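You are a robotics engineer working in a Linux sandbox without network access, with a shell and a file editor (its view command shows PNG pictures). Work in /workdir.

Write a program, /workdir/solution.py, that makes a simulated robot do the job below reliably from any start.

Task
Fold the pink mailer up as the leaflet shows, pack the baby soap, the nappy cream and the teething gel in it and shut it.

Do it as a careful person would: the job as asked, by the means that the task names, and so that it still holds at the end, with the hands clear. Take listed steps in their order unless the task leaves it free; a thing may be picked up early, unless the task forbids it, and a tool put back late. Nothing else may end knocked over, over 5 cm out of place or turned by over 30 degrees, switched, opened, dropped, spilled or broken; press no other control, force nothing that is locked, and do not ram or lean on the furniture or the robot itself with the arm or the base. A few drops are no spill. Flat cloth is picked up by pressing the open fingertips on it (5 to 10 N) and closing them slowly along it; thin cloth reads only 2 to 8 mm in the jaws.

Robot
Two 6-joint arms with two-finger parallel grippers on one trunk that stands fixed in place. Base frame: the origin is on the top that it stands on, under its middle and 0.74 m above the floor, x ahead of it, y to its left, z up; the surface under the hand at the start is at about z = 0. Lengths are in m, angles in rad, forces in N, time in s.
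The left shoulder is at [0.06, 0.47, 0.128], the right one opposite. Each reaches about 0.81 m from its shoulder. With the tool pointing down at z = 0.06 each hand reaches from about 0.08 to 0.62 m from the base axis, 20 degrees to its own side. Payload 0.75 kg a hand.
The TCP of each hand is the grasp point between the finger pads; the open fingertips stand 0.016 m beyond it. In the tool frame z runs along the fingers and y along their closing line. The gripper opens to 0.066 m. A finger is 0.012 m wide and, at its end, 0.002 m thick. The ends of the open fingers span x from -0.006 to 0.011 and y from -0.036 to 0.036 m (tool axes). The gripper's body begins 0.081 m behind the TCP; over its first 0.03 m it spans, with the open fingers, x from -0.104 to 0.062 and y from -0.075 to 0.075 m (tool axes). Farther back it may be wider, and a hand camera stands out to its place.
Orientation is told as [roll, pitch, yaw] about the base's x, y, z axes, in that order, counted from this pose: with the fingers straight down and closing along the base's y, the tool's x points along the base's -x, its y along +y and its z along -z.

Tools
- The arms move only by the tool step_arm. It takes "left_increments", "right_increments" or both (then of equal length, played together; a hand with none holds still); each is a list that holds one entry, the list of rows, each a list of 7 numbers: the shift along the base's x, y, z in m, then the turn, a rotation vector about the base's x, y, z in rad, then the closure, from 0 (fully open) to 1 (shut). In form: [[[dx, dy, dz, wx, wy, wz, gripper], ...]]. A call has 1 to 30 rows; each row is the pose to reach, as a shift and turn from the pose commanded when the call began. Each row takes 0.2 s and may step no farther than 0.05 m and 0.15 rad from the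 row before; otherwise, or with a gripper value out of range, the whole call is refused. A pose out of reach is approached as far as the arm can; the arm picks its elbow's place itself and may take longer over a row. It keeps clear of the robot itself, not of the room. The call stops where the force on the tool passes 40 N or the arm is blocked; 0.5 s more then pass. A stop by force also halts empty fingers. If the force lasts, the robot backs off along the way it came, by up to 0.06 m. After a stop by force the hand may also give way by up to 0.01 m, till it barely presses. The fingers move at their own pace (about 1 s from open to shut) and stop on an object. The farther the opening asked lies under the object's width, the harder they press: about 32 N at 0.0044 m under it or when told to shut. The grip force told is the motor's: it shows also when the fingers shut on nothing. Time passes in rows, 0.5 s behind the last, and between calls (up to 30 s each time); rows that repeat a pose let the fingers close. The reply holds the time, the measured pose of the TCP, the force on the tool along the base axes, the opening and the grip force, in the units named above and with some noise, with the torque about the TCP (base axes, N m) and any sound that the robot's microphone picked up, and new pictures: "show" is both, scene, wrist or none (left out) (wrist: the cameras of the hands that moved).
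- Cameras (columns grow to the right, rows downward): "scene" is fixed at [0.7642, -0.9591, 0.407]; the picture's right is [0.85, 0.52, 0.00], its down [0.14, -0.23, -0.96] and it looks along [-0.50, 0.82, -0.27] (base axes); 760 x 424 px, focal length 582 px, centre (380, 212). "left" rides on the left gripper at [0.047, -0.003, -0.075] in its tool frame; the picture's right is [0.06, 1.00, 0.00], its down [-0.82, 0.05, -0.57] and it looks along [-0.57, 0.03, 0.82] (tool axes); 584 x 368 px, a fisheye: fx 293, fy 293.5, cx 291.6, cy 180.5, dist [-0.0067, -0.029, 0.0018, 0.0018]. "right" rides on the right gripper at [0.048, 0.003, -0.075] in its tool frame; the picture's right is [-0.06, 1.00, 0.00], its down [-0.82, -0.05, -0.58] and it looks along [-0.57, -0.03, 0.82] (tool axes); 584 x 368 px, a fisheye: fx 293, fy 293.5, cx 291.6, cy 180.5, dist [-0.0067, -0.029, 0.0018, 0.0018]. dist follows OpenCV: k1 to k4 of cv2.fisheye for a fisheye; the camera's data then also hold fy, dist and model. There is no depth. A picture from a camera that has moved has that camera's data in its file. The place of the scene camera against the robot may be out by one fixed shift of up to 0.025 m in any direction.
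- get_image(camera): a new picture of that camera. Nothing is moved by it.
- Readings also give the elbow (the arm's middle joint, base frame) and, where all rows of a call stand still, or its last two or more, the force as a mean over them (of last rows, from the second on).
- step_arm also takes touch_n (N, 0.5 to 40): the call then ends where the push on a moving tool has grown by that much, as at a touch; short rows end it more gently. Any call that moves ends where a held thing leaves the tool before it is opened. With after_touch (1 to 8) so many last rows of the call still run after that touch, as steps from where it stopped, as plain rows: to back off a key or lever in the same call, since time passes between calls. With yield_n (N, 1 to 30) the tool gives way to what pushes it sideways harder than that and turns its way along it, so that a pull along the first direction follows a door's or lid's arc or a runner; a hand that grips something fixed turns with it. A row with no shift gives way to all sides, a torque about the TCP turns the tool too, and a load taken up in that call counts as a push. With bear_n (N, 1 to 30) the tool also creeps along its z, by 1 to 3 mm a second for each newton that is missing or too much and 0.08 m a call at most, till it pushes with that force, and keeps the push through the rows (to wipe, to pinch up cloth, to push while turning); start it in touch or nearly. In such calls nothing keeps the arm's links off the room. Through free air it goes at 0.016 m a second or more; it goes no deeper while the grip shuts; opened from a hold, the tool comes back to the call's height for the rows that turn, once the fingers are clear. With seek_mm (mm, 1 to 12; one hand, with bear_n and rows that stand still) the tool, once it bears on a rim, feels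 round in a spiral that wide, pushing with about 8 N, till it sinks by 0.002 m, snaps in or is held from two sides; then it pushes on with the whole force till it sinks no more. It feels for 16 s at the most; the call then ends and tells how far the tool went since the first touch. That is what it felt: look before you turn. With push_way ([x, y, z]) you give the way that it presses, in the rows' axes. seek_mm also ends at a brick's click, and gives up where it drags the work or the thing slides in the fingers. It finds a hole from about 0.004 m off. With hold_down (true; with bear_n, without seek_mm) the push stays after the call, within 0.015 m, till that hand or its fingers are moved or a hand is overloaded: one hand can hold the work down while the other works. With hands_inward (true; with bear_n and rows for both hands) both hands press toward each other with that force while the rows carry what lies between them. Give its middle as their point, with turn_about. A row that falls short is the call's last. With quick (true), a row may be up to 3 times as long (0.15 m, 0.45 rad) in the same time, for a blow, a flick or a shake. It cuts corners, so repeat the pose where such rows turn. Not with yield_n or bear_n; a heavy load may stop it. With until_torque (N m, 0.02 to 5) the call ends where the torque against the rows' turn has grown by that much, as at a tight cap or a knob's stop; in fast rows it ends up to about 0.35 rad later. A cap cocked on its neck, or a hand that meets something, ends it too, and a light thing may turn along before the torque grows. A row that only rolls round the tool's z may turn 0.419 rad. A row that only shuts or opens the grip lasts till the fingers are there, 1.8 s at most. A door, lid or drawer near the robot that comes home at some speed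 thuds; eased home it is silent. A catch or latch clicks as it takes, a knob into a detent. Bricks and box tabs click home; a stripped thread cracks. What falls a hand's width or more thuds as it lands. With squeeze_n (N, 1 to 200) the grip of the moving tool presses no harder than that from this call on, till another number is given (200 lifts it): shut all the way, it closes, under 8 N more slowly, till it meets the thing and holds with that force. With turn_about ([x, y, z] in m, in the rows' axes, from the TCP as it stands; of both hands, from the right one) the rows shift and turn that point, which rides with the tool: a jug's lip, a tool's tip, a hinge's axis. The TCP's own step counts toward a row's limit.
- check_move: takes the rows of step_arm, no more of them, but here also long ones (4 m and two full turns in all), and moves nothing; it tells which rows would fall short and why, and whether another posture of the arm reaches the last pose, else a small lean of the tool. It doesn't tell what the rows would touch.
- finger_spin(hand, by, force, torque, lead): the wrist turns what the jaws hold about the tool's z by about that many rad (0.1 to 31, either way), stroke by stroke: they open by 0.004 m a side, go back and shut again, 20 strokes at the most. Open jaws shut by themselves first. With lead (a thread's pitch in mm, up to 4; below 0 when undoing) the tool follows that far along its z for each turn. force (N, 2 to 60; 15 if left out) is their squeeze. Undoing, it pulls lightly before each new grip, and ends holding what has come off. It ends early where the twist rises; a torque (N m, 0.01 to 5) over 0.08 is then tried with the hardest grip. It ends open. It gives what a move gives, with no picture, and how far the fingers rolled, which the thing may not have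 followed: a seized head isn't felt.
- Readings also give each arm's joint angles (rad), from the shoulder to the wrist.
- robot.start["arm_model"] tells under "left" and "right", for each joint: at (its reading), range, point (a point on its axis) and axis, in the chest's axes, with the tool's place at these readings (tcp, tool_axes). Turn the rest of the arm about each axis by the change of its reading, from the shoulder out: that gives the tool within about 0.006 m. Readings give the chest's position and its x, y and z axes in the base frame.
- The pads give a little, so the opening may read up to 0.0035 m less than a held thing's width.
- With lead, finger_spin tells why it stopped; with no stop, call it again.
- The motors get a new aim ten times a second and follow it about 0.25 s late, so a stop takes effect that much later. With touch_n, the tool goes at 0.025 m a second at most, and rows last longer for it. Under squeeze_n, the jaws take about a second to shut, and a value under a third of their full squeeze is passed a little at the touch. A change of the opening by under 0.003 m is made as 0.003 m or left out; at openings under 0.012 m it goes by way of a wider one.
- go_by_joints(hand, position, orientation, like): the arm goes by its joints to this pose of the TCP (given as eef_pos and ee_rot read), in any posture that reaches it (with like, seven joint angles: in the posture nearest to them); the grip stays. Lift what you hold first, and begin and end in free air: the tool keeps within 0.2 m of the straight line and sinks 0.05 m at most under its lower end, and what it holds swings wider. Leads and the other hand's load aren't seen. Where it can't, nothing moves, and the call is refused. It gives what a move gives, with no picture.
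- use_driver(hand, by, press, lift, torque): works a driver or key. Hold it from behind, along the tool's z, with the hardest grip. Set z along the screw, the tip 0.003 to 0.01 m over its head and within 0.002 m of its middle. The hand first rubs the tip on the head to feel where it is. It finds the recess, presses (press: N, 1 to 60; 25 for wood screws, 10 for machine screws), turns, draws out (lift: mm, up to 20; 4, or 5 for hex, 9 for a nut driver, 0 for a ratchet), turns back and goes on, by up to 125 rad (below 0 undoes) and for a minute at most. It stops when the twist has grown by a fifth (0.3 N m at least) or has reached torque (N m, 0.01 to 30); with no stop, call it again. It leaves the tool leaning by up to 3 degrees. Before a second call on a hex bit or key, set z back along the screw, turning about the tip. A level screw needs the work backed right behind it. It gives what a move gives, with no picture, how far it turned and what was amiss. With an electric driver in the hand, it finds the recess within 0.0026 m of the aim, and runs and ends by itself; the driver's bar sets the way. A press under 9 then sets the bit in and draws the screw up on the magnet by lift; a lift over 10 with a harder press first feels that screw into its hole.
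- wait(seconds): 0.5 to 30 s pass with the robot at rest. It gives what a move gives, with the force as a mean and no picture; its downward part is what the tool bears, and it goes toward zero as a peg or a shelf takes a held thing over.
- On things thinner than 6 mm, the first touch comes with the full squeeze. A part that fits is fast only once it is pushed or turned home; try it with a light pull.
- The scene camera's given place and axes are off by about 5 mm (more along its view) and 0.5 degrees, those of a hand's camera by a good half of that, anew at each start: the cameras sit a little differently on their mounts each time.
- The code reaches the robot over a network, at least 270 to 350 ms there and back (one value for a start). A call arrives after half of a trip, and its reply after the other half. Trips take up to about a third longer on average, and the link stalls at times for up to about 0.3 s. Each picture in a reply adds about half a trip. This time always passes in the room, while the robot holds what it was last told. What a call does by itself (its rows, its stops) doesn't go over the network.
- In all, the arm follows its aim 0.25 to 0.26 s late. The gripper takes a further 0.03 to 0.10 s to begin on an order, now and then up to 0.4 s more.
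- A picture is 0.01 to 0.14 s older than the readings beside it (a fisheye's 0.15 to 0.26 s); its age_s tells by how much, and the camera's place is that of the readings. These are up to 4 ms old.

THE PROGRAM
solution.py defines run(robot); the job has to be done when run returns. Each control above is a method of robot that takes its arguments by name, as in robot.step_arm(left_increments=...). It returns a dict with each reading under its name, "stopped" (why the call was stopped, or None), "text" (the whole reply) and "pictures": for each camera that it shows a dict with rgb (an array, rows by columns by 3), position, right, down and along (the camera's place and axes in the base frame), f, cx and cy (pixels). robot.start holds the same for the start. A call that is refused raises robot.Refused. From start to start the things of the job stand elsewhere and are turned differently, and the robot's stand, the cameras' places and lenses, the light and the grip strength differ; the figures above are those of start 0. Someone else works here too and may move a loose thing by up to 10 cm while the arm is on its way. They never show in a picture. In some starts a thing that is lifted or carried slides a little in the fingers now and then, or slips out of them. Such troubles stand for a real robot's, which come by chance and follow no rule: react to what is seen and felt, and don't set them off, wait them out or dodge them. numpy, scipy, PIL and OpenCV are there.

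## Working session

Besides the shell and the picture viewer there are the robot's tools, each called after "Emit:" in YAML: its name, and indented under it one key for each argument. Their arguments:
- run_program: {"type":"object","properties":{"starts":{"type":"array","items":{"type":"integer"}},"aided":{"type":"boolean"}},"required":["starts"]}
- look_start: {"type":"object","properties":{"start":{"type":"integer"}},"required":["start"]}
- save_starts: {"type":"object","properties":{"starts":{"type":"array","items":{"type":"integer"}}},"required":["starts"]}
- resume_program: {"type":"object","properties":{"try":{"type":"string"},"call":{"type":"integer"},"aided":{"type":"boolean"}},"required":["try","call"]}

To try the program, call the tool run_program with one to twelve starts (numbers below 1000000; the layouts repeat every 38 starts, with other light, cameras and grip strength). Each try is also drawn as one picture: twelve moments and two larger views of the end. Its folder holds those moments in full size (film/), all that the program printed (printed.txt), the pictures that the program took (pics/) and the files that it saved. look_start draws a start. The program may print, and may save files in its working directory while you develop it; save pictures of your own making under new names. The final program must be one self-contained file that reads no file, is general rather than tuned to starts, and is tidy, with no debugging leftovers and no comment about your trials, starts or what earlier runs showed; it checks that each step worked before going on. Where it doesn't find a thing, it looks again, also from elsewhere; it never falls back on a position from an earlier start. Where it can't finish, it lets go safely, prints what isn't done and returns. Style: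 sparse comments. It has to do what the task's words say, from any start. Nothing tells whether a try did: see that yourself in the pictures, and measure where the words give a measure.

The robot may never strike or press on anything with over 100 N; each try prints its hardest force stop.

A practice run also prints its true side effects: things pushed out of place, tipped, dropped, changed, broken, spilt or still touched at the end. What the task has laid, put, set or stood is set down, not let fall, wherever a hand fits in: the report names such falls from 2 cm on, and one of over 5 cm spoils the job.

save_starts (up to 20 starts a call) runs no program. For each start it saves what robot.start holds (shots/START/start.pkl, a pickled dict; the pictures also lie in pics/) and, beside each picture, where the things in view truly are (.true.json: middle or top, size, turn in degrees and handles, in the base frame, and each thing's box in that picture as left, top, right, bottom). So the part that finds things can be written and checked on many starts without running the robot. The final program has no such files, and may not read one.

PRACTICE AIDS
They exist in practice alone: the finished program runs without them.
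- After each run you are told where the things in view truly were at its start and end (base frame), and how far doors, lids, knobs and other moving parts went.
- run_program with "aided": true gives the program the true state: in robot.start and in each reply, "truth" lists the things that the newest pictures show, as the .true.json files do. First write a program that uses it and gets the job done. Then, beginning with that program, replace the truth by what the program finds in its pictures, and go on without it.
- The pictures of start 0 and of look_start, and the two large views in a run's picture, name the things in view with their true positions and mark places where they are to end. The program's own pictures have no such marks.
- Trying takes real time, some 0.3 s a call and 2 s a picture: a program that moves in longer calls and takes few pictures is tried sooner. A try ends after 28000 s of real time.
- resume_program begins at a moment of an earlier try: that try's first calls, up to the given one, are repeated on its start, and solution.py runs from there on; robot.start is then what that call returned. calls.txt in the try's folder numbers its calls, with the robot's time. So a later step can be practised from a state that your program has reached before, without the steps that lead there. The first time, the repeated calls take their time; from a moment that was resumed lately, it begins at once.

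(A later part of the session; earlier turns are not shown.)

```bash
cd /workdir && cat src/c_cam.py src/d_box.py src/f_job.py
```

```text
from b_arm import *
#--
class View:
    """A picture with its camera."""

    def __init__(self, data, hand=None):
        self.rgb = data["rgb"]
        u, _, vt = np.linalg.svd(np.column_stack([data["right"], data["down"], data["along"]]))
        self.pose = Pose(data["position"], u @ vt)
        self.f = vec(data["f"], data.get("fy", data["f"]))
        self.c = vec(data["cx"], data["cy"])
        self.k = np.array(data["dist"]) if data.get("model") == "fisheye" else None
        self.hand = hand
        if hand:
            self.q, self.gap = hand.q_told, hand.gap
            self.in_tool = hand.told.inv() @ self.pose
            self.pose = self.placed(hand.offsets, hand.mount)

    def placed(self, offsets, mount):
        return self.hand.chain.tcp(self.q + offsets) @ Pose(self.in_tool.p + mount[:3], turn(mount[3:]) @ self.in_tool.rot)

    def bulge(self, t):
        t = t * t
        return 1 + t * (self.k[0] + t * (self.k[1] + t * (self.k[2] + t * self.k[3])))

    def lens(self, x):
        if self.k is None:
            return x[..., :2] / np.maximum(x[..., 2:], 1e-3) * self.f + self.c
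        r = np.hypot(x[..., 0], x[..., 1]) + 1e-12
        t = np.minimum(np.arctan2(r, x[..., 2]), 1.7)
        return x[..., :2] * (t * self.bulge(t) / r)[..., None] * self.f + self.c

    def project(self, points):
        return self.lens(self.pose.inv()(points))

    def rays(self, uv):
        m = (np.asarray(uv, float) - self.c) / self.f
        d = np.hypot(m[..., 0], m[..., 1]) + 1e-12
        t = np.arctan(d)
        if self.k is not None:
            for _ in range(8):
                t = d / self.bulge(t)
        return np.concatenate([m * (np.sin(t) / d)[..., None], np.cos(t)[..., None]], -1) @ self.pose.rot.T

    def at_height(self, uv, z):
        d = self.rays(uv)
        return self.pose.p + d * (z - self.pose.p[2]) / np.minimum(d[..., 2:], -1e-3)
from c_cam import *
#--
# The die line in mm. x runs from the lid to the front wall; "+" and "-" tell the sign of y.
def mirrored(half):
    return half + [(x, -y) for x, y in reversed(half) if y]


def die_line():
    """name: (parent, a point of the crease, the way from the crease into the panel, outline)"""
    notch = [(106, 0), (107, 4.5), (109.3, 8), (113, 10.4), (117, 11)]
    round_end = [(-263, 83), (-270, 81.6), (-276, 77.7), (-280, 72), (-281, 65)]
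    ear = [(59.3, 95), (116, 95), (114.4, 121), (99, 146.3), (63, 146.3), (59.5, 142.5)]
    wing = [(-120, 87), (-125.6, 104), (-134.5, 116.3), (-149.5, 128.8), (-166, 138.4), (-202.3, 138.4), (-220, 87)]
    parts = {
        "floor": (None, (0, 0), (1, 0), mirrored([(56.5, 98.3), (-56.5, 98.3)])),
        "front": ("floor", (56.5, 0), (1, 0), mirrored(notch + [(117, 95), (56.5, 95)])),
        "back": ("floor", (-56.5, 0), (-1, 0), mirrored([(-56.5, 95), (-117.6, 95), (-117.6, 87)])),
        "lid": ("back", (-117.6, 0), (-1, 0), mirrored([(-117.6, 87), (-220, 87), (-227.4, 87)])),
        "tuck": ("lid", (-227.4, 0), (-1, 0), mirrored([(-227.4, 83)] + round_end)),
    }
    for s, k in (("+", 1), ("-", -1)):
        for name, parent, crease, outline in (
                ("front ear", "front", (88, 95), ear),
                ("back ear", "back", (-88, 95), [(-x, y) for x, y in ear]),
                ("wing", "lid", (-184, 87), wing),
                ("outer", "floor", (0, 98.3), [(58, 98.3), (58, 159.3), (-58, 159.3), (-58, 98.3)]),
                ("top", "outer" + s, (0, 159.3), [(54, 159.3), (54, 166.1), (-54, 166.1), (-54, 159.3)]),
                ("inner", "top" + s, (0, 166.1), [(54, 166.1), (51, 224), (-51, 224), (-54, 166.1)])):
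            parts[name + s] = (parent, (crease[0], k * crease[1]), (0, k), [(x, k * y) for x, y in outline])
    return parts


class Panel:
    def __init__(self, parent, crease, way, outline):
        self.parent = parent
        self.crease = vec(*crease, 1.5) * MM
        self.way = vec(*way, 0)
        self.axis = cross(self.way, EZ)
        outline = np.array([(x, y, 1.5) for x, y in outline]) * MM
        self.outline = outline if cross(outline, np.roll(outline, -1, 0))[:, 2].sum() > 0 else outline[::-1]


PANELS = {name: Panel(*data) for name, data in die_line().items()}
SIGN = {1: "+", -1: "-"}


class Mailer:
    """Where the mailer lies and how far each crease is bent, in degrees."""

    def __init__(self, pose, bend=None):
        self.pose = pose
        self.bend = {**dict.fromkeys(PANELS, 0.0), **(bend or {})}

    def bent(self, bend):
        return Mailer(self.pose, {**self.bend, **bend})

    def frame(self, name):
        panel = PANELS[name]
        if panel.parent is None:
            return self.pose
        return self.frame(panel.parent) @ about(panel.crease, panel.axis * self.bend[name] * DEG)

    def spot(self, name, angle, out, along=0.0, inside=0.0):
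        """A point of a panel bent so far, the way out from its crease and the normal of its inner face."""
        panel, frame = PANELS[name], self.bent({name: angle}).frame(name)
        point = panel.crease + (panel.way * out + np.abs(panel.axis) * along + EZ * inside) * MM
        return frame(point), frame.rot @ panel.way, frame.rot[:, 2]

    def at(self, x, y, z):
        return self.pose(vec(x, y, z) * MM)

    def way(self, x, y, z):
        return self.pose.rot @ vec(x, y, z)

    def tool(self, fingers, camera):
        return self.pose.rot @ tool(fingers, camera)

    def slanted(self, side, forward, down, roll):
        """A tool that points in from one side; with no roll its camera is below it, with 90 toward the back."""
        forward, down = forward * DEG, down * DEG
        fingers = vec(np.sin(forward), -side * np.cos(forward), -np.tan(down))
        return self.tool(fingers, -EZ) @ turn(-EZ * roll * side * DEG)
from d_box import *
#--
def touching(point, normal, rot, gap=0.0):
    """The hand's pose with the foremost corner of a fingertip, seen along the normal, at the point's level."""
    across, along = rot[:, 0] @ normal, rot[:, 1] @ normal
    return Pose(point - rot[:, 1] * np.sign(along) * gap / 2 - normal * (5.5 * abs(across) + 2 * abs(along)) * MM, rot)


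def steps(a, b, step=10):
    return np.linspace(a, b, int(np.ceil(abs(b - a) / step)) + 1)[1:]


def arc(radius, angle):
    return vec(98.3, 1.5) + radius * vec(np.cos(angle * DEG), np.sin(angle * DEG))


class Job:
    def __init__(self, robot):
        self.arms = Arms(robot)
        self.left, self.right = self.arms.hands
        self.box = None

    def note(self, tag, *hands):
        pass

    def press(self, *spots, force=10):
        """Sets hands down on the card; each spot is (hand, pose, grip)."""
        arms = self.arms
        for hand, pose, grip in spots:
            arms.travel(hand, pose.ahead(-0.09), grip)
            self.land(hand, pose)
            for share in (0.4, 1, 1):
                arms.relax(hand, -share * force * EZ)
            self.note("press", hand)

    def withdraw(self, *hands, by=0.09):
        self.arms.move(*[(h, h.now + 5 * MM * EZ) for h in hands], rows=3)
        self.arms.move(*[(h, h.aim.ahead(-by)) for h in hands])
        for hand in hands:
            self.arms.anchor(hand)

    def slide(self, goal, reach=110, x=0):
        arms, box = self.arms, self.box
        local = {h: vec(x, reach * h.side, 3) * MM for h in arms.hands}
        rot = {h: tool((0.1, -0.4 * h.side, -1), (0, h.side, 0)) for h in arms.hands}
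        self.press(*[(h, touching(box.pose(local[h]), -EZ, rot[h]), 1) for h in arms.hands], force=6)
        self.note("slide0", *arms.hands)
        n = int(max(np.linalg.norm(goal(p) - box.pose(p)) for p in local.values()) / 0.01) + 2
        for t in np.arange(1, n + 1) / n:
            goals = []
            for h in arms.hands:
                pose = touching(box.pose.toward(goal, t)(local[h]), -EZ, rot[h])
                goals.append((h, pose, None, 3.5 * unit(pose.p - h.aim.p + 1e-9) - 6 * EZ))
            arms.move(*goals)
        arms.play()
        self.note("slide1", *arms.hands)
        self.withdraw(*arms.hands)
        box.pose = goal

    def land(self, hand, pose):
        """Lowers the hand on what lies at the pose's height, and leaves it just touching."""
        arms = self.arms
        arms.move((hand, pose + 7 * MM * EZ))
        arms.settle(hand)
        arms.go((hand, pose + 4 * MM * EZ))
        for z in np.arange(3.2, -8, -0.8) * MM:
            before = hand.now.p[2]
            arms.go((hand, pose + z * EZ))
            if hand.now.p[2] > before - 0.3 * MM and hand.force[2] > 4:
                arms.relax(hand)
                return
        raise Trouble("the table was not felt")

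    def pry(self, hand, name, length, along, upto, lean=35, force=11, camera=(-1, 0, 0)):
        """Lifts a flat panel by its edge, with one finger pushing against that edge."""
        arms, box = self.arms, self.box
        edge, out, _ = box.spot(name, 0, length, along)
        rot = tool(-out * np.sin(lean * DEG) - EZ * np.cos(lean * DEG), box.way(*camera))
        other = rot[:, 1] * np.sign(rot[2, 1]) * GAP / 2
        start = Pose(edge * (1, 1, 0) + (3 * out + 1.5 * EZ) * MM + other * 0.6, rot)
        arms.travel(hand, start + 0.04 * EZ, 0.4)
        self.land(hand, start)
        for push, down in ((6, 3), (9, 3), (force, 2)):
            for _ in range(8):
                before = hand.now.p
                arms.relax(hand, -push * out - down * EZ)
                print(push, ((hand.now.p - other * 0.6 - edge * (1, 1, 0)) @ box.pose.rot / MM).round(1), (hand.force @ box.pose.rot).round())
                if (before - hand.now.p) @ out < 0.2 * MM:
                    break
        self.note("pry", hand)
        felt, hinge, reach = hand.now, box.spot(name, 0, 0, along)[0], length
        for a in (0.7, 1.5, 3, 5, *steps(5, upto, 4)):
            point, out, _ = box.spot(name, a, reach, along)
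            arms.move((hand, felt + (point - edge), None, -force * out))
            if force:
                arms.play()
                reach = min(length, (hand.now.p - felt.p + edge - hinge) @ out / MM)
                force *= reach > length - 9
        arms.move((hand, None, None, hand.push), rows=8)
        self.note("pry%d" % a, hand)
        arms.go((hand, hand.aim + out * 0.03), rows=3)

    def sweep(self, hand, name, angles, out, along, rot, speed=0.05):
        for a in angles:
            self.box.bend[name] = a
            point, _, normal = self.box.spot(name, a, out(a) if callable(out) else out, along, -1.5)
            self.arms.move((hand, touching(point, normal, rot(a) if callable(rot) else rot)), speed=speed)

    def across(self, name, out, along, slant, camera):
        """The pose with the jaws on both sides of a panel and the fingers in its plane."""
        box = self.box
        point, way, normal = box.spot(name, box.bend[name], out, along)
        crease = box.frame(name).rot @ np.abs(PANELS[name].axis)
        fingers = -way * np.cos(slant * DEG) + crease * np.sin(slant * DEG)
        side = cross(normal, fingers)
        return Pose(point, tool(fingers, side * np.sign(side @ box.way(*camera))))

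    def pinch(self, hand, name, out, along, slant, camera, back=0.04, grip=0.5):
        arms, box = self.arms, self.box
        pose = self.across(name, out, along, slant, camera)
        arms.travel(hand, pose.ahead(-back), grip)
        arms.move((hand, pose), speed=0.08)
        arms.settle(hand)
        arms.go((hand, None, 1), rows=5)
        self.note("pinch", hand)
        return box.frame(name).inv() @ pose

    def carry(self, hand, name, hold, bend):
        start = dict(self.box.bend)
        n = int(max(abs(bend[k] - start[k]) for k in bend) / 6) + 1
        for t in np.arange(1, n + 1) / n:
            self.box = self.box.bent({k: start[k] + t * (bend[k] - start[k]) for k in bend})
            self.arms.move((hand, self.box.frame(name) @ hold))

    def crease(self, hand, name, along, rot, start, gap=0.0, top=153):
        """Bends a raised wall far over, so that it springs back to upright."""
        arms, box = self.arms, self.box

        def behind(angle, force):
            point, _, normal = box.spot(name, angle, 52, along, -1.5)
            jaws = rot(angle)[:, 1]
            pose = Pose(point + jaws * np.sign(jaws @ normal) * gap / 2, rot(angle)) if gap else touching(point, normal, rot(angle))
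            return hand, pose, 1 - gap / GAP, force * normal
        for a in steps(start, 135):
            box.bend[name] = max(a, box.bend[name])
            arms.move(behind(a, 3 * (a > 85)), speed=0.08)
        self.note("135", hand)
        _, far, _, normal = behind(top, 1)
        for force in [6, 9, 14, 19] + [24] * 14:
            arms.relax(hand, force * normal)
            if (hand.now.p - far.p) @ normal > 0:
                break
        self.note("top", hand)
        arms.relax(hand, hand.push * 0.4)
        for a in steps(150, 70):
            box.bend[name] = max(a, 90)
            arms.move(behind(a, 0), speed=0.06)

    def front_wall(self):
        arms, hand, box = self.arms, self.right, self.box
        arms.travel(hand, Pose(box.at(125, -170, 90), box.tool((-0.5, 0.86, -0.3), (-1, -1, 0))))
        box.bend["front"] = 15
        hold = self.pinch(hand, "front", 48, -60, 60, (0, -1, 0), grip=0, back=0.05)
        self.carry(hand, "front", hold, {"front": 90})
        arms.move((hand, hand.aim + box.way(-0.02, 0, 0), 0.3), rows=6)
        self.crease(hand, "front", -55, lambda a: box.tool((-0.4, 0, -1), (0, -1, 0)), 70, 0.045)
        arms.move((hand, hand.aim + 0.06 * EZ))

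    def back_wall(self):
        arms, hand = self.arms, self.right
        self.box.bend["wing-"] = 55
        hold = self.pinch(hand, "wing-", 34, -3, 5, (-1, 0, 0), back=0.035, grip=0.15)
        self.carry(hand, "wing-", hold, {"back": 25})
        self.carry(hand, "wing-", hold, {"back": 90, "wing-": 0})
        self.carry(hand, "wing-", hold, {"back": 135, "wing-": -30})
        arms.move((hand, None), rows=10)
        self.note("top", hand)
        self.carry(hand, "wing-", hold, {"back": 76, "wing-": 0})
        arms.move((hand, None, 0.1), rows=5)
        arms.move((hand, hand.aim.ahead(-0.06)))

    def back_crease(self):
        arms, hand, box = self.arms, self.right, self.box

        def rot(a):
            lean = np.interp(a, [65, 90, 135], [68, 56, 18]) * DEG
            return box.tool((np.sin(lean), 0, -np.cos(lean)), (0, -1, 0))
        beside = box.tool((0.3, 0.3, -1), (-1, -0.3, 0))
        arms.move((hand, Pose(box.at(-110, -215, 110), beside), 1))
        arms.move((hand, Pose(box.at(-160, -160, 80), beside)))
        arms.move((hand, Pose(box.at(-140, -50, 55), rot(0))))
        self.crease(hand, "back", -40, rot, 50)
        arms.move((hand, Pose(box.at(-120, -60, 55), rot(100))))
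        arms.move((hand, Pose(box.at(-160, -160, 80), beside)))
        arms.move((hand, Pose(box.at(-110, -215, 110), beside)))

    def flap(self, name):
        """Turns an ear or a wing in with one finger, squeezes it flat against its wall and leaves that wall upright."""
        arms, box = self.arms, self.box
        end, side = np.sign(PANELS[name].crease[:2])
        hand, hinge = arms.hand(side), abs(PANELS[name].crease[1]) / MM
        heights, slopes = ((18, 41), (35, 21)) if "ear" in name else ((108, 112), (22, 22))

        def at(inside, y, stage=1.0, gap=43):
            point = box.at(end * (56.5 - inside + gap / 2), side * (hinge + y), np.interp(stage, (0, 1), heights))
            return hand, Pose(point, box.slanted(side, 0, np.interp(stage, (0, 1), slopes), 0)), 1 - gap * MM / GAP
        first = min(box.bend[name], 0) - 30
        arms.travel(hand, at(46 * np.sin(first * DEG), 72, 0)[1] + 0.04 * EZ, at(0, 0)[2])
        for a in (first, *steps(first, 45)):
            box.bend[name] = max(a + 10, -20)
            arms.move(at(44 * np.sin(a * DEG), 44 * np.cos(a * DEG), 0), speed=0.06)
        self.note("turned", hand)
        box.bend[name] = 80
        arms.move(at(30, 5, 0.5), speed=0.06)
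        box.bend[name] = 130
        arms.move(at(30, -22), speed=0.06)
        self.note("in", hand)
        box.bend[name] = 180
        arms.move(at(2, -22, gap=0), rows=8)
        self.note("squeezed", hand)
        arms.move(at(36, -22, gap=36), rows=8)
        box.bend[name] = 92
        arms.move(at(36, 10, gap=36), speed=0.04)
        arms.move(at(36, 65))
        self.note(name, hand)

    def get_under(self, hand, name, length, along, rot, gap=0.064, force=8):
        """Works the lower fingertip under a flat panel; lifting the edge by friction first leaves a slit for it."""
        arms, box = self.arms, self.box
        edge, out, _ = box.spot(name, 0, length, along)
        other = rot[:, 1] * np.sign(rot[2, 1]) * gap / 2
        start = Pose(edge * (1, 1, 0) + (4 * out + 1.5 * EZ) * MM + other, rot)

        def depth():
            return (edge + other - hand.now.p) @ out / MM
        arms.travel(hand, start + 0.04 * EZ, 1 - gap / GAP)
        for _ in range(5):
            self.land(hand, start)
            for push, down in ((5, 3), (5, 3), (6, 3), (force, 2)):
                arms.relax(hand, -push * out - down * EZ)
                if depth() > 6:
                    arms.relax(hand)
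                    return
            felt = hand.now
            for a in (0.7, 1.5, 3, 5, 9, 13):
                point, way, _ = box.spot(name, a, length, along)
                arms.go((hand, felt + (point - edge), None, -force * way))
                if depth() > 7:
                    break
            self.note("lift%d" % a, hand)
            arms.move((hand, start + (0.012 * out + 0.012 * EZ)), rows=3)
        raise Trouble(f"no finger got under the {name} panel")

    def astride(self, side, y, z, lean=0.0, gap=0.0):
        """The goal for a hand over a side wall, told by the place of its outer fingertip."""
        s, c = np.sin(lean * DEG), np.cos(lean * DEG)
        pose = Pose(self.box.at(0, side * (y - c * gap / 2), z + s * gap / 2), self.box.tool((-0.17, -side * s, -c), (-1, 0, 0)))
        return self.arms.hand(side), pose, 1 - gap * MM / GAP

    def side_wall(self, side):
        arms, hand, box = self.arms, self.arms.hand(side), self.box
        self.get_under(hand, "top" + SIGN[side], 66, 2, box.tool((0, -side * 0.82, -0.57), (-1, 0, 0)))
        self.note("under", hand)
        for y, z in [(205, 8), (185, 16)] + [arc(74, a) for a in steps(12, 88, 8)]:
            arms.move(self.astride(side, y, z, 58, 64))
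        self.note("lifted", hand)
        for y, z in [arc(80, a) for a in steps(88, 40)] + [(235, 60)]:
            arms.move(self.astride(side, y, z, 58, 64))
        arms.move(self.astride(side, 235, 25, 58, 50))
        self.note("back", hand)

    def roll(self, side):
        arms, hand, box = self.arms, self.arms.hand(side), self.box
        for a in steps(35, 88):
            arms.move(self.astride(side, *arc(95, a) + (26.5, -42.4), 58, 50))
        for place in ((101, 52, 58, 50), (100, 52, 45, 49), (100, 52, 32, 48), (100, 51, 20, 46), (100, 48, 5, 44),
                      (101, 37, 0, 38), (102, 25, 0, 38), (102, 12, 0, 38)):
            arms.move(self.astride(side, *place), rows=3)
        self.note("rolled", hand)
        box.bend.update({name + SIGN[side]: 90 for name in ("outer", "top", "inner")})
        arms.move(self.astride(side, 95, 12, 7), rows=4)
        arms.move((hand, None), rows=3)
        arms.move(self.astride(side, 95, 12), rows=3)
        self.note("squeezed", hand)

    def let_go(self, side):
        self.arms.move((self.arms.hand(side), None, 0.5), rows=4)
        self.arms.move(self.astride(side, 112, 76, 12, 33))
        self.arms.anchor(self.arms.hand(side))

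    def seat(self, side):
        arms, hand = self.arms, self.arms.hand(side)
        arms.move(self.astride(side, 93, 78, 15), rows=4)
        self.land(hand, self.astride(side, 93, 65, 15)[1])
        for force in (8, 15, 22, 24):
            arms.relax(hand, -force * EZ)
        self.note("seat", hand)
        arms.move(self.astride(side, 93, 78, 15), rows=3)

    def hold(self, side):
        arms, hand = self.arms, self.arms.hand(side)
        arms.travel(*self.astride(side, 112, 76, 12, 33))
        arms.move(self.astride(side, 111.5, 35, 0, 33), speed=0.08)
        arms.settle(hand)
        arms.go((hand, None, 1), rows=4)
        arms.relax(hand, -6 * EZ)
        self.note("hold", hand)

    def shift(self, hand, goal):
        hold = self.box.pose.inv() @ hand.aim
        start = self.box.pose
        for t in steps(0, 1, 0.1):
            self.box.pose = start.toward(goal, t)
            self.arms.move((hand, self.box.pose @ hold))

    def tuck(self):
        arms, hand, box = self.arms, self.right, self.box
        hold = self.pinch(hand, "tuck", 28, -68, 100, (0, 0, 1), back=0.05, grip=0.3)
        self.carry(hand, "tuck", hold, {"tuck": 102, "lid": -4})
        self.note("tuck", hand)
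        self.carry(hand, "tuck", hold, {"tuck": 46, "lid": 0})
        arms.move((hand, None, 0.6), rows=3)
        arms.move((hand, hand.aim.ahead(-0.07)))

    def corner(self, lid, tuck, off=0.0):
        """The goal with one fingertip on the outside of the lid and one on the outside of the tuck flap."""
        box = self.box.bent({"lid": lid})
        (a, _, down), (b, _, back) = box.spot("lid", lid, 86, -40, -4), box.spot("tuck", tuck, 34, -40, -4)
        push = np.interp(lid, (0, 15), (0, 1.3)) * down + np.interp(tuck, (50 if lid < 67.5 else 100, 108), (0, 3.6)) * back
        jaws, along = unit(b - a), box.way(0, 1, 0)
        inward, slant = cross(along, jaws), np.interp(lid, (20, 50), (64, 48))
        fingers = inward * np.cos(slant * DEG) + along * np.sin(slant * DEG)
        return self.right, Pose((a + b) / 2 - off * inward, tool(fingers, -along)), 1 - np.linalg.norm(b - a) / GAP, push

    def shut(self):
        arms, hand, box = self.arms, self.right, self.box
        lid = box.bend["lid"]
        _, pose, grip, _ = self.corner(lid, 45, 0.035)
        arms.travel(hand, pose + box.way(0, -0.1, 0), grip)
        arms.move((hand, pose))
        for lid, tuck in ((lid, 45), (10, 62), (20, 80), (30, 94), (40, 104), (50, 112), (58, 114), (63, 114), (67, 112), (68, 95), (70, 75), (80, 62), (93, 55)):
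            box.bend.update(lid=lid, tuck=tuck)
            arms.move(self.corner(lid, tuck), speed=0.06)
            if lid == 50:
                self.note("pre", hand)
                arms.settle(hand, within=0.002)
            if lid>45: self.snap(); self.note("lid", hand)
        arms.move((hand, None), rows=5)
        arms.move((hand, hand.aim + 0.02 * EZ), speed=0.02)
        arms.move((hand, hand.aim.ahead(-0.08)))
```

```bash
cd /workdir && cat dev/harness.py dev/flat.py dev/dry.py dev/fake.py dev/geo.py dev/show.sh solution.py
```

```text
import sys,pickle,os,time,json
sys.path[:0]=['/workdir/src','/workdir/dev']
from d_box import *
from PIL import Image
np.set_printoptions(precision=1,suppress=True,linewidth=200)
LOG=None
def log(*a):
    global LOG
    if LOG is None: LOG=open('log.txt','a')
    print(*a,file=LOG,flush=True)
SHORT={'front wall':'F','back wall':'B','lid':'lid','tuck flap':'tuck','left front ear':'fe-','right front ear':'fe+','left back ear':'be-','right back ear':'be+','left outer wall':'o-','right outer wall':'o+','left wall top':'t-','right wall top':'t+','left inner wall':'i-','right inner wall':'i+','left lid wing':'w-','right lid wing':'w+'}
NAMES={'F':'front','B':'back','lid':'lid','tuck':'tuck','fe':'front ear','be':'back ear','o':'outer','t':'top','i':'inner','w':'wing'}
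def long(k): return NAMES[k] if k in NAMES else NAMES[k[:-1]]+k[-1]
def middle(k):
    x,y={'front':(87,0),'back':(-87,0),'lid':(-172.5,0),'tuck':(-254,0),'front ear':(87.5,120),'back ear':(-87.5,120),'outer':(0,129),'top':(0,162.7),'inner':(0,196),'wing':(-173,110)}[k.rstrip('+-')]
    return vec(x,-y if k[-1]=='-' else y,1.5)*MM
class Spy:
    def __init__(s,robot,n=0):
        s.r=robot;s.start=robot.start;s.Refused=robot.Refused;s.n=n;s.T={};s.note(robot.start);s.k=0;s.hist=[];s.bend={}
    def note(s,o):
        s.last=o
        if 'left_torque' in o: s.arm=o
        s.fresh={t['name']:t for t in o.get('truth',[])}
        s.T.update(s.fresh)
    def __getattr__(s,name):
        if name.startswith('__'): raise AttributeError(name)
        f=getattr(s.r,name)
        def g(**k):
            o=f(**k);s.n+=1;s.note(o)
            for l in o['text'].split('\n'):
                if not l.startswith(('clock','left_','right_','chest','left joints','right joints','truth','taken')) and l.strip(): log('   [%d] %s'%(s.n,l[:300]))
            return o
        return g
    def box(s):
        m=s.T['pink mailer'];i=s.T['pink mailer inside'];yaw=(m['yaw']-90)*DEG
        d=np.array(m['centre'][:2])-i['top'][:2]
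        if d@[np.cos(yaw),np.sin(yaw)]<0: yaw=wrap(yaw+np.pi)
        P=[(np.zeros(2),m['centre'][:2])]
        for n,l in (('left outer wall',(0,-.0983)),('right outer wall',(0,.0983)),('front wall',(.0565,0)),('back wall',(-.0565,0))):
            if 'pink mailer '+n in s.fresh and type(s.r).__name__!='Fake': P.append((np.array(l),s.fresh['pink mailer '+n]['pivot'][:2]))
        o=least_squares(lambda x:np.r_[np.ravel([on_table(*x)(np.r_[l,0])[:2]-p for l,p in P]),(x[2]-yaw)*0.057],[*m['centre'][:2],yaw])
        return on_table(*o.x)
    def bends(s):
        """listed angles, and unlisted ones from their children's places"""
        B=s.box();seen={long(SHORT[n[12:]]):t for n,t in s.fresh.items() if 'now' in t}
        bend={k:t['now'] for k,t in seen.items()};old=getattr(s,'bend',{})
        free=set()
        for k in seen:
            while PANELS[k].parent!='floor':
                k=PANELS[k].parent
                if k not in seen: free.add(k)
        free=sorted(free)
        if free:
            def r(x):
                m=Mailer(B,{**bend,**dict(zip(free,x))})
                return np.r_[np.ravel([m.frame(k)(middle(k))-t['centre'] for k,t in seen.items()])*1000,(x-x0)*0.003]
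            x0=np.array([old.get(k,45.) for k in free]);bend.update(zip(free,least_squares(r,x0).x))
        s.bend={**old,**bend}
        return bend
    def state(s):
        m=s.T['pink mailer'];back={long(v):v for v in SHORT.values()}
        return 'box%s y%.1f%s '%(fm(np.array(m['centre'])*1000),rotvec(s.box().rot)[2]/DEG,' t%s'%m['tilt'] if m['tilt'] else '')+' '.join('%s=%.0f'%(back[n],v) for n,v in sorted(s.bends().items()) if abs(v)>2.5)
    def snap(s,tag,*cams):
        for c in cams or ('scene',):
            o=s.get_image(camera=c)
            Image.fromarray(o['pictures'][c]['rgb']).save('s%02d_%s_%s.png'%(s.k,tag,c));s.k+=1
def fm(v,d=0): return '('+','.join('%.*f'%(d,round(x,d)+0) for x in v)+')'
def rep(arms,tag,*hands):
    B=arms.robot.box().inv()
    with open('hist.pkl','ab') as f:
        for h in hands: pickle.dump((tag,h.name,h.sent,h.q_told,h.force,arms.robot.arm[h.name+'_torque']),f)
    log('[%d]'%arms.robot.n,tag,*['%s@%s e%s F%s g%.1f |'%(h.name[0],fm(B(h.now.p)*1000),fm(B.rot@(h.now.p-h.aim.p)*1000,1),fm(B.rot@h.force),h.gap*1000) for h in hands],arms.robot.state())
def save(obj,arms,tag):
    r=arms.robot;arms.robot=None
    pickle.dump((obj,r.n,r.T),open('ck_%s.pkl'%tag,'wb'));arms.robot=r
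    log('CHECKPOINT',tag,'call',r.n)
def load(path,robot):
    obj,n,T=pickle.load(open(path,'rb'))
    spy=Spy(robot,n);T.update(spy.T);spy.T=T
    (obj if isinstance(obj,Arms) else obj.arms).robot=spy
    global CUR;CUR=obj
    return obj
def quickcal(arms):
    import flat,cam
    spy=arms.robot;box=spy.box();pose=[*box.p[:2],rotvec(box.rot)[2]]
    for h in arms.hands:
        arms.call('go_by_joints',hand=h.name,position=[0.28,0.3*h.side,0.25],orientation=[0,0,0]);h.rebase();h.sent=Pose([0.28,0.3*h.side,0.25],DOWN)
    D={h:[] for h in arms.hands}
    for x,y,z,f,j in ((0.2,0.13,0.2,(-0.45,-0.3,-1),(0,1,0)),(0.2,0.12,0.1,(0,-0.3,-1),(1,0,0)),(0.26,0.13,0.12,(-0.4,-0.1,-1),(1,0.6,0)),(0.16,0.13,0.14,(0.2,-0.1,-1),(1,-0.3,0))):
        arms.move(*[(h,Pose((x,box.p[1]+y*h.side,z),tool(vec(*f)*(1,h.side,1),cross(vec(*j)*(h.side,1,1),vec(*f)*(1,h.side,1))))) for h in arms.hands])
        arms.go(*[(h,None) for h in arms.hands],rows=2)
        for h in arms.hands:
            d=arms.call('get_image',camera=h.name)['pictures'][h.name]
            c=cam.Cam(d);n,e,H,_=flat.fit(c,pose)
            D[h].append((View(d,h),c.p,c.R,np.linalg.cholesky(np.linalg.inv(np.linalg.inv(H)*4+np.diag([1e-7]*3+[1e-6]*3))).T));log(h.name,n,round(e,2))
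    def res(x):
        r=[];M=about(box.p,EZ*x[26])+vec(x[24],x[25],0)
        for i,h in enumerate(arms.hands):
            y=x[12*i:12*i+12]
            for v,p,R,W in D[h]:
                P=M@v.placed(y[:6],y[6:]);r.append(W@np.r_[P.p-p,rotvec(P.rot@R.T)])
            r.append(y/([0.03,0.015,0.015,0.06,0.04,0.06]+[0.002]*3+[0.004]*3))
        return np.concatenate(r+[x[24:]/[0.0003,0.0003,0.005]])
    o=least_squares(res,np.zeros(27))
    for i,h in enumerate(arms.hands):
        h.offsets,h.mount=o.x[12*i:12*i+6],o.x[12*i+6:12*i+12];h.q=h.q+h.offsets;h.aim=h.chain.tcp(h.q)@TIP
        log(h.name,h.offsets*1000,h.mount*1000,o.cost)
from f_job import *
Job.note=lambda s,tag,*h: (s.arms.play(),rep(s.arms,tag,*h))
def truth(J,*cams,guess=None):
    J.arms.play();spy=J.arms.robot
    if type(spy.r).__name__=='Fake' and getattr(J,'box',None):
        J.box=J.box.bent(guess or {});return
    spy.snap('t',*cams)
    spy.bends();J.box=Mailer(spy.box(),{**(J.box.bend if getattr(J,'box',None) else {}),**spy.bend});rep(J.arms,'truth')
Job.snap=lambda s,*c:(s.arms.play(),s.arms.robot.snap('j',*c))
def guarded(f):
    def run(robot):
        try: f(robot)
        except Trouble as e:
            log('TROUBLE',e)
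            if type(robot).__name__=='Fake': raise
            CUR.arms.rows=[];truth(CUR)
    return run
def need(ok):
    if not ok: raise Trouble('need')
Job.mark=lambda s,tag:(s.arms.play(),save(s,s.arms,tag))
import sys,pickle,json
sys.path.insert(0,'/workdir/dev')
from cam import *
from scipy.ndimage import map_coordinates
HALF=[(106,0),(107,4.5),(109.3,8),(113,10.4),(117,11),(117,95),(116,95),(114.4,121),(99,146.3),(63,146.3),(59.5,142.5),(59.3,98),None,(58,100),(58,159.3),(54,159.3),(54,166),(51,224),(-51,224),(-54,166),(-54,159.3),(-58,159.3),(-58,100),None,
(-59.3,98),(-59.5,142.5),(-63,146.3),(-99,146.3),(-114.4,121),(-116,95),None,(-120,88),(-125.6,104),(-134.5,116.3),(-149.5,128.8),(-166,138.4),(-202.3,138.4),(-219.7,88),(-227,88),(-227,83),(-263,83),(-270,81.6),(-276,77.7),(-280,72),(-281,65),(-281,0)]
def outline(step=3.0):
    P=[];N=[]
    def seg(a,b):
        a=np.array(a,float);b=np.array(b,float);L=np.linalg.norm(b-a);n=max(1,int(L/step));t=(b-a)/L
        for i in range(n):
            p=a+(b-a)*(i+.5)/n
            if abs(p[0])<61 and abs(p[0])>57 and p[1]<147: continue
            for sg in (1,-1):
                P.append([p[0],sg*p[1],3]);N.append([t[1],-sg*t[0],0])
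    for a,b in zip(HALF,HALF[1:]):
        if a and b: seg(a,b)
    for x0,x1 in ((18,41),(-41,-18)):
        seg((x1,89.4),(x0,89.4));seg((x0,89.4),(x0,93.6));seg((x0,93.6),(x1,93.6));seg((x1,93.6),(x1,89.4))
    return np.array(P)/1000,np.array(N)
def pinkness(rgb):
    f=cv2.GaussianBlur(rgb.astype(np.float32),(0,0),0.7)+4
    L=np.log(f); a=L[...,0]-L[...,1]; b=L[...,2]-L[...,1]; v=f.mean(-1)
    m=(a>0.12)&(b>-0.06)&(b<0.3)&(v>90)&(a+b>0.2)
    a0,b0=np.median(a[m]),np.median(b[m])
    s=np.clip(1-np.hypot((a-a0)/0.25,(b-b0)/0.3),0,1)*np.clip((v-35)/40,0,1)
    return s,v
def fit(cam,pose,spans=(40,30,20,12,8,5,4,4)):
    s,v=pinkness(cam.rgb)
    dark=cv2.morphologyEx((v<65).astype(np.uint8),cv2.MORPH_OPEN,np.ones((7,7),np.uint8))
    dark=cv2.dilate(dark,np.ones((9,9),np.uint8))
    blue=cv2.GaussianBlur(cam.rgb[...,2].astype(np.float32),(0,0),0.6)
    P,N=outline();Rz=expm([0,0,pose[2]]);P=P@Rz.T+[pose[0],pose[1],0];N=N@Rz.T
    for sp in spans:
        uv=cam.project(P);T=cam.project(P+np.cross(N,[0,0,1])*1e-4)-uv;n=np.c_[T[:,1],-T[:,0]];n/=np.linalg.norm(n,axis=1,keepdims=True)+1e-12
        n*=np.sign(((cam.project(P+N*1e-4)-uv)*n).sum(1))[:,None]
        k=np.arange(-sp-1,sp+1.01,0.5);S=uv[:,None]+n[:,None]*k[None,:,None]
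        g=lambda im,cv=0:map_coordinates(im,[S[...,1],S[...,0]],order=1,cval=cv)
        pr=g(s if sp>5 else blue/150);bad=g(dark.astype(np.float32),1)>0
        d=pr[:,:-4]-pr[:,4:];d[bad[:,:-4]|bad[:,4:]]=0
        j=d.argmax(1);i=np.arange(len(j));ok=(d[i,j]>0.15)&(j>0)&(j<d.shape[1]-1)
        j=np.clip(j,1,d.shape[1]-2)
        off=k[j+2]+0.25*(d[i,j-1]-d[i,j+1])/np.minimum(d[i,j-1]-2*d[i,j]+d[i,j+1],-1e-6)
        tgt=(uv+n*off[:,None])[ok];n=n[ok];Q=P[ok]
        for it in range(6):
            def r(x): return ((cam.lens((Q-cam.p-x[:3])@(expm(x[3:])@cam.R))-tgt)*n).sum(1)
            r0=r(np.zeros(6));J=np.array([(r(e*1e-6)-r0)/1e-6 for e in np.eye(6)]).T
            w=1/(1+(r0/(sp/8))**2)
            H=J.T@(J*w[:,None]);x=-np.linalg.solve(H+np.diag([1e3]*3+[30]*3)*sp*sp/16,J.T@(w*r0))
            cam.p=cam.p+x[:3];cam.R=expm(x[3:])@cam.R
    return (np.abs(r0)<1).sum(),np.median(np.abs(r0)),H,P
if __name__=='__main__':
    from rect1 import rect
    PS=np.load('dev/poses0.npy');out=[];ims=[]
    for run,k in (('runs/004_start11',11),('runs/004_start13',13)):
        st,log=pickle.load(open(run+'/log.pkl','rb'))
        for i,(h,p,R,o) in enumerate(log):
            if not o.get('pictures'): continue
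            cam=Cam(o['pictures'][h]);p0,R0=cam.p,cam.R
            n,e,H,P=fit(cam,PS[k])
            out.append((k,i,h,n,e,H,cam.p,cam.R))
            print(k,i,h,n,round(e,2),((cam.p-p0)*1000).round(1),np.degrees(logm(cam.R@R0.T)).round(1))
    pickle.dump(out,open('dev/fit1.pkl','wb'))
import sys,re,os,inspect; sys.path[:0]=['/workdir/src','/workdir/dev','/workdir']
from fake import *
import harness
ck=re.search(r"'(/workdir/runs/[^']*pkl)'",open('/workdir/solution.py').read()).group(1)
obj,n,T=pickle.load(open(ck,'rb'))
os.makedirs('/tmp/dry',exist_ok=True);os.chdir('/tmp/dry');harness.LOG=open('log.txt','w')
import solution,geo
_c=Hand.command
from scipy.spatial import cKDTree
def command(h,*g,**k):
    r=_c(h,*g,**k);J=harness.CUR
    if len(g)<3 and abs(h.q[4])<0.28: log('FAKE',h.name[0],'q5=%.2f'%abs(h.q[4]))
    W=[x.aim(geo.stack(round(66*(1-x.grip)),0)[1][::2]) for x in J.arms.hands]
    d=cKDTree(W[0]).query(W[1],distance_upper_bound=0.03)[0].min()*1000
    if d<20: log('FAKE hands %.0f'%d)
    C=geo.clear(h.aim,66*(1-h.grip),J.box,skip=27)
    for k,v in C.items():
        if v<(5 if k[0]!='finger' else 1) and not(k[0]=='finger' and k[1] in PANELS and abs(h.aim.rot[:,1]@J.box.frame(k[1]).rot[:,2])>0.98): log('FAKE',h.name[0],'%s/%s=%.0f'%(*k,v))
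    return r
Hand.command=command
try: solution.run(Fake(obj if isinstance(obj,Arms) else obj.arms,T))
finally:
    L=open('log.txt').read().split('\n')
    out={};pend=[]
    for a in L:
        if 'FAKE' in a: pend.append(a)
        elif pend:
            print(a[:18],'<-',*[p[5:]+';' for p in {re.sub(r'[-0-9.]','',p):p for p in sorted(pend)[::-1]}.values()])
            pend=[]
    print('resume',ck.split('/')[3],n,'last:',L[-2][:60] if len(L)>1 else '')
"""Kinematic stand-in for the robot: checks reach and row limits offline."""
import sys; sys.path[:0]=['/workdir/src','/workdir/dev']
from harness import *
import harness
class Fake:
    class Refused(Exception): pass
    def __init__(s,arms,T):
        s.sent={h.name:h.sent for h in arms.hands};s.q={h.name:h.q_told for h in arms.hands};s.ch={h.name:h.chain for h in arms.hands}
        s.g={h.name:h.grip for h in arms.hands};s.T=T;s.t=0;s.start=s.reply()
    def reply(s):
        o={'stopped':None,'text':'','clock':s.t,'truth':list(s.T.values())}
        for n,q in s.q.items():
            P=s.ch[n].tcp(q);o.update({n+'_eef_pos':P.p,n+'_ee_rot':to_rpy(P.rot),n+'_joint angles':np.insert(q,2,0),n+'_contact_force':[0,0,0],n+'_torque':[0,0,0],n+'_finger_gap':GAP*(1-s.g[n])})
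        return o
    def step_arm(s,**k):
        for n in s.q:
            if n+'_increments' in k:
                a=s.sent[n];worst=0;m5=9
                for r in k[n+'_increments'][0]:
                    P=Pose(a.p+r[:3],turn(r[3:6])@a.rot);q,e=s.ch[n].solve(P,s.q[n]);worst=max(worst,abs(q-s.q[n]).max());s.q[n]=q;s.g[n]=r[6];m5=min(m5,abs(q[4]))
                    if e>0.002: log('FAKE short',n,P.p*1000,fm(q,2))
                if worst>0.35: log('FAKE fast/singular',n,round(worst,2),round(m5,2),fm(q,2))
                s.sent[n]=P
        return s.reply()
    def wait(s,**k): return s.reply()
    def get_image(s,camera): return {'text':'','truth':list(s.T.values()),'pictures':{camera:{'rgb':np.zeros((4,4,3),np.uint8)}}}

def land(self,hand,pose,force=3): self.arms.go((hand,pose))
Job.land=land

def relax(self,hand,push=(0,0,0)): self.go((hand,None,None,push))
Arms.relax=relax
"""Rough gripper shape for clearance checks."""
import sys; sys.path[:0]=['/workdir/src','/workdir/dev']
from d_box import *
def blk(x,y,z,st=8):
    g=np.stack(np.meshgrid(*[np.linspace(a,b,max(2,int((b-a)/st)+1)) for a,b in (x,y,z)],indexing='ij'),-1).reshape(-1,3)
    return g[((g==g.min(0))|(g==g.max(0))).any(1)]
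BODY={'rail':blk((-26,15),(-75,75),(-113,-85)),'fish':blk((37,58),(-12,12),(-108,-88)),'bulk':blk((-118,-60),(-22,22),(-150,-110)),'motor':blk((-30,30),(-35,35),(-216,-113),12)}
def shape(gap,skip=0):
    P=[]
    for d in np.arange(skip,86,3.):
        t=np.interp(d,[0,20,40,65,85],[2,9,17,26,28]);a=np.interp(d,[0,60,85],[-5.5,-31,-26]);b=np.interp(d,[0,60,85],[5.5,24,15])
        for s in (1,-1): P+=[(a,s*(gap/2+1),-d),(b,s*(gap/2+1),-d),(a,s*(gap/2+t*.6),-d),(b,s*(gap/2+t*.6),-d),((a+b)/2,s*(gap/2+t),-d)]
    return {'finger':np.array(P),**BODY}
from functools import lru_cache
SDF={}
for n,pan in PANELS.items():
    im=np.ones((800,800),np.uint8);cv2.fillPoly(im,[np.round(pan.outline[:,1::-1]*1000+400).astype(np.int32)],0)
    SDF[n]=cv2.distanceTransform(im,cv2.DIST_L2,5)
@lru_cache(None)
def stack(gap,skip):
    S=shape(gap,skip);return list(S),np.vstack(list(S.values()))*MM,np.cumsum([0]+[len(v) for v in S.values()])[:-1]
def clear(pose,gap,box=None,skip=0,ignore=(),frames=None):
    K,P,I=stack(round(gap),skip);W=pose(P)
    D={'table':np.where(W[:,0]<0.375,W[:,2]*1000,99),'pole':np.hypot(W[:,0],W[:,1])*1000-50}
    if box:
        for n in PANELS:
            if n in ignore: continue
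            Q=(frames[n] if frames else box.frame(n).inv())(W)*1000;i=np.clip(Q[:,:2]+400.5,0,799).astype(int)
            D[n]=np.hypot(SDF[n][i[:,0],i[:,1]],np.maximum(0,abs(Q[:,2]-1.5)-3))
    return {(k,n):v for n,d in D.items() for k,v in zip(K,np.minimum.reduceat(d,I))}
def worst(c,lim=12): return ' '.join('%s/%s=%.0f'%(*k,v) for k,v in sorted(c.items(),key=lambda x:x[1])[:4] if v<lim)
#!/bin/bash
# show.sh cols scale lastN
cd /workdir; D=$(ls -d runs/* | tail -1); sed -E "${FILT:-s,xxxx,,}" $D/log.txt; tail -1 $D/calls.txt; echo $D; date +%H:%M
ls $D/s[0-9]*.png >/dev/null 2>&1 && python3 dev/mont.py /tmp/a.png ${1:-3} ${2:-0.7} $(ls $D/s[0-9]*.png | tail -${3:-6} | sed "s/\$/${4}/")
import sys; sys.path[:0]=['/workdir/src','/workdir/dev']
from harness import *
@guarded
def run(robot):
    J=load('/workdir/runs/048_start19/ck_tuck.pkl',robot);A=J.arms;spy=A.robot;L,R=A.hands
    J.shut();truth(J);J.withdraw(L);J.withdraw(R)
    for t in (5,10,30,30):
        A.call('wait',seconds=t);truth(J,'scene')
```

```bash
cd /workdir && ls runs/048_start19 runs/049_start19 shots/19 shots/19/* && cat shots/19/pics/*scene*.true.json | head -c 5000; python3 dev/mont.py /tmp/a.png 2 1.0 shots/19/pics/*.png runs/048_start19/s0[0]*png; cat dev/mont.py dev/cam.py
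```

```text
shots/19/start.pkl

runs/048_start19:
calls.txt
ck_tuck.pkl
film
film.png
hist.pkl
log.txt
pics
printed.txt
s00_t_scene.png
s01_j_scene.png
s02_j_scene.png
s03_j_scene.png
s04_j_scene.png
s05_j_scene.png
s06_j_scene.png
s07_j_scene.png
s08_j_scene.png
s09_t_scene.png
s10_t_right.png
s11_t_scene.png
s12_t_right.png
s13_t_scene.png
s14_t_right.png
s15_t_scene.png
s16_t_right.png
s17_t_scene.png
solution.py

runs/049_start19:
calls.txt
film
film.png
hist.pkl
log.txt
pics
printed.txt
s00_j_scene.png
s01_j_scene.png
s02_j_scene.png
s03_j_scene.png
s04_j_scene.png
s05_j_scene.png
s06_j_scene.png
s07_j_scene.png
s08_t_scene.png
s09_t_scene.png
s10_t_scene.png
s11_t_scene.png
s12_t_scene.png
solution.py

shots/19:
pics
start.pkl

shots/19/pics:
000_left.json
000_left.png
000_left.true.json
000_right.json
000_right.png
000_right.true.json
000_scene.json
000_scene.png
000_scene.true.json
{"time_s": 0.0, "things": [{"name": "pink mailer", "centre": [0.192, -0.014, 0.002], "size": [0.196, 0.113, 0.003], "yaw": 110.0, "tilt": 0, "foot_top_z": [0.0, 0.003], "box": [236, 235, 375, 317]}, {"name": "baby soap", "centre": [0.185, 0.296, 0.014], "size": [0.066, 0.044, 0.02], "yaw": 98.0, "tilt": 0, "foot_top_z": [0.004, 0.024], "box": [428, 193, 468, 220]}, {"name": "pink mailer inside", "top": [0.189, -0.015, 0.003], "size": [0.152, 0.086], "yaw": 110.0}, {"name": "nappy cream", "centre": [0.104, 0.284, 0.014], "size": [0.085, 0.028, 0.02], "yaw": 98.0, "tilt": 0, "foot_top_z": [0.004, 0.024], "box": [394, 181, 432, 207]}, {"name": "teething gel", "centre": [0.025, 0.273, 0.013], "size": [0.075, 0.026, 0.018], "yaw": 98.0, "tilt": 0, "foot_top_z": [0.004, 0.022], "box": [366, 173, 400, 195]}, {"name": "pink mailer front wall", "centre": [0.274, 0.016, 0.002], "moves": "turns",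 "axis": [0.34, -0.94, 0.0], "pivot": [0.246, 0.005, 0.002], "now": 0.0, "shut_open": [90.0, 0.0], "box": [300, 252, 407, 330]}, {"name": "pink mailer left front ear", "centre": [0.314, -0.097, 0.002], "handles": [[0.317, -0.117, 0.002]], "moves": "turns", "axis": [-0.94, -0.34, 0.0], "pivot": [0.307, -0.073, 0.002], "now": -0.0, "shut_open": [90.0, 0.0], "box": [278, 315, 336, 350]}, {"name": "pink mailer right front ear", "centre": [0.232, 0.128, 0.002], "handles": [[0.222, 0.145, 0.002]], "moves": "turns", "axis": [0.94, 0.34, 0.0], "pivot": [0.242, 0.105, 0.002], "now": -0.0, "shut_open": [90.0, 0.0], "box": [375, 239, 413, 262]}, {"name": "pink mailer left outer wall", "centre": [0.237, -0.135, 0.002], "moves": "turns", "axis": [-0.94, -0.34, 0.0], "pivot": [0.226, -0.106, 0.002], "now": -0.0, "shut_open": [90.0, 0.0], "box": [202, 291, 299, 344]}, {"name": "pink mailer left wall top", "centre": [0.248, -0.167, 0.002], "moves": "turns", "axis": [-0.94, -0.34, 0.0], "pivot": [0.247, -0.164, 0.002], "now": 0.0, "shut_open": [90.0, 0.0], "box": [201, 315, 266, 345]}, {"name": "pink mailer right outer wall", "centre": [0.148, 0.107, 0.002], "moves": "turns", "axis": [0.94, 0.34, 0.0], "pivot": [0.159, 0.078, 0.002], "now": -0.0, "shut_open": [90.0, 0.0], "box": [318, 220, 394, 252]}, {"name": "pink mailer back wall", "centre": [0.111, -0.044, 0.002], "moves": "turns", "axis": [-0.34, 0.94, 0.0], "pivot": [0.139, -0.033, 0.002], "now": -0.0, "shut_open": [90.0, 0.0], "box": [206, 227, 316, 291]}, {"name": "pink mailer left inner wall", "centre": [0.26, -0.198, 0.002], "handles": [[0.267, -0.219, 0.002]], "moves": "turns", "axis": [-0.94, -0.34, 0.0], "pivot": [0.249, -0.17, 0.002], "now": 0.0, "shut_open": [90.0, 0.0], "box": [166, 317, 263, 374]}, {"name": "pink mailer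 right wall top", "centre": [0.137, 0.139, 0.002], "moves": "turns", "axis": [0.94, 0.34, 0.0], "pivot": [0.138, 0.136, 0.002], "now": 0.0, "shut_open": [90.0, 0.0], "box": [340, 220, 393, 235]}, {"name": "pink mailer left back ear", "centre": [0.153, -0.156, 0.002], "handles": [[0.163, -0.173, 0.002]], "moves": "turns", "axis": [-0.94, -0.34, 0.0], "pivot": [0.142, -0.133, 0.002], "now": 0.0, "shut_open": [90.0, 0.0], "box": [188, 279, 236, 309]}, {"name": "pink mailer right back ear", "centre": [0.071, 0.069, 0.002], "handles": [[0.068, 0.089, 0.002]], "moves": "turns", "axis": [0.94, 0.34, 0.0], "pivot": [0.078, 0.045, 0.002], "now": 0.0, "shut_open": [90.0, 0.0], "box": [290, 218, 331, 235]}]}import sys
from PIL import Image, ImageDraw
# usage: mont.py out cols scale files...
out,cols,sc=sys.argv[1],int(sys.argv[2]),float(sys.argv[3]); fs=sys.argv[4:]
ims=[]
for f in fs:
    crop=None
    if '@' in f:
        f,c=f.split('@'); crop=tuple(int(x) for x in c.split(','))
    im=Image.open(f).convert('RGB')
    if crop: im=im.crop(crop)
    im=im.resize((int(im.width*sc),int(im.height*sc)),Image.LANCZOS)
    ImageDraw.Draw(im).text((3,3),f.split('/')[-1],fill=(0,255,0))
    ims.append(im)
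w=max(i.width for i in ims);h=max(i.height for i in ims)
W=Image.new('RGB',(w*cols,h*((len(ims)+cols-1)//cols)))
for k,i in enumerate(ims): W.paste(i,((k%cols)*w,(k//cols)*h))
W.save(out)
import numpy as np, cv2
from kin import *
class Cam:
    def __init__(s, d):
        s.rgb = d.get('rgb'); s.p = np.array(d['position'], float)
        u, _, vt = np.linalg.svd(np.array([d['right'], d['down'], d['along']], float).T)
        s.R = u @ vt
        s.f = np.array([d['f'], d.get('fy', d['f'])]); s.c = np.array([d['cx'], d['cy']])
        s.k = np.array(d['dist']) if d.get('model') == 'fisheye' else None
    def lens(s, X):
        if s.k is None: return X[..., :2] / np.maximum(X[..., 2:], 1e-3) * s.f + s.c
        r = np.hypot(X[..., 0], X[..., 1]) + 1e-12
        t = np.minimum(np.arctan2(r, X[..., 2]), 1.6); t2 = t * t
        d = t * (1 + t2 * (s.k[0] + t2 * (s.k[1] + t2 * (s.k[2] + t2 * s.k[3]))))
        return X[..., :2] * (d / r)[..., None] * s.f + s.c
    def project(s, P): return s.lens((np.asarray(P) - s.p) @ s.R)
    def rays(s, uv):
        m = (np.asarray(uv, float) - s.c) / s.f
        if s.k is None:
            X = np.concatenate([m, np.ones_like(m[..., :1])], -1); X /= np.linalg.norm(X, axis=-1, keepdims=True)
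        else:
            d = np.hypot(m[..., 0], m[..., 1]) + 1e-12; t = d.copy()
            for _ in range(12):
                t2 = t * t; t = d / (1 + t2 * (s.k[0] + t2 * (s.k[1] + t2 * (s.k[2] + t2 * s.k[3]))))
            X = np.concatenate([m * (np.sin(t) / d)[..., None], np.cos(t)[..., None]], -1)
        return X @ s.R.T
    def on_plane(s, uv, z):
        d = s.rays(uv); return s.p + d * ((z - s.p[2]) / d[..., 2:])
```

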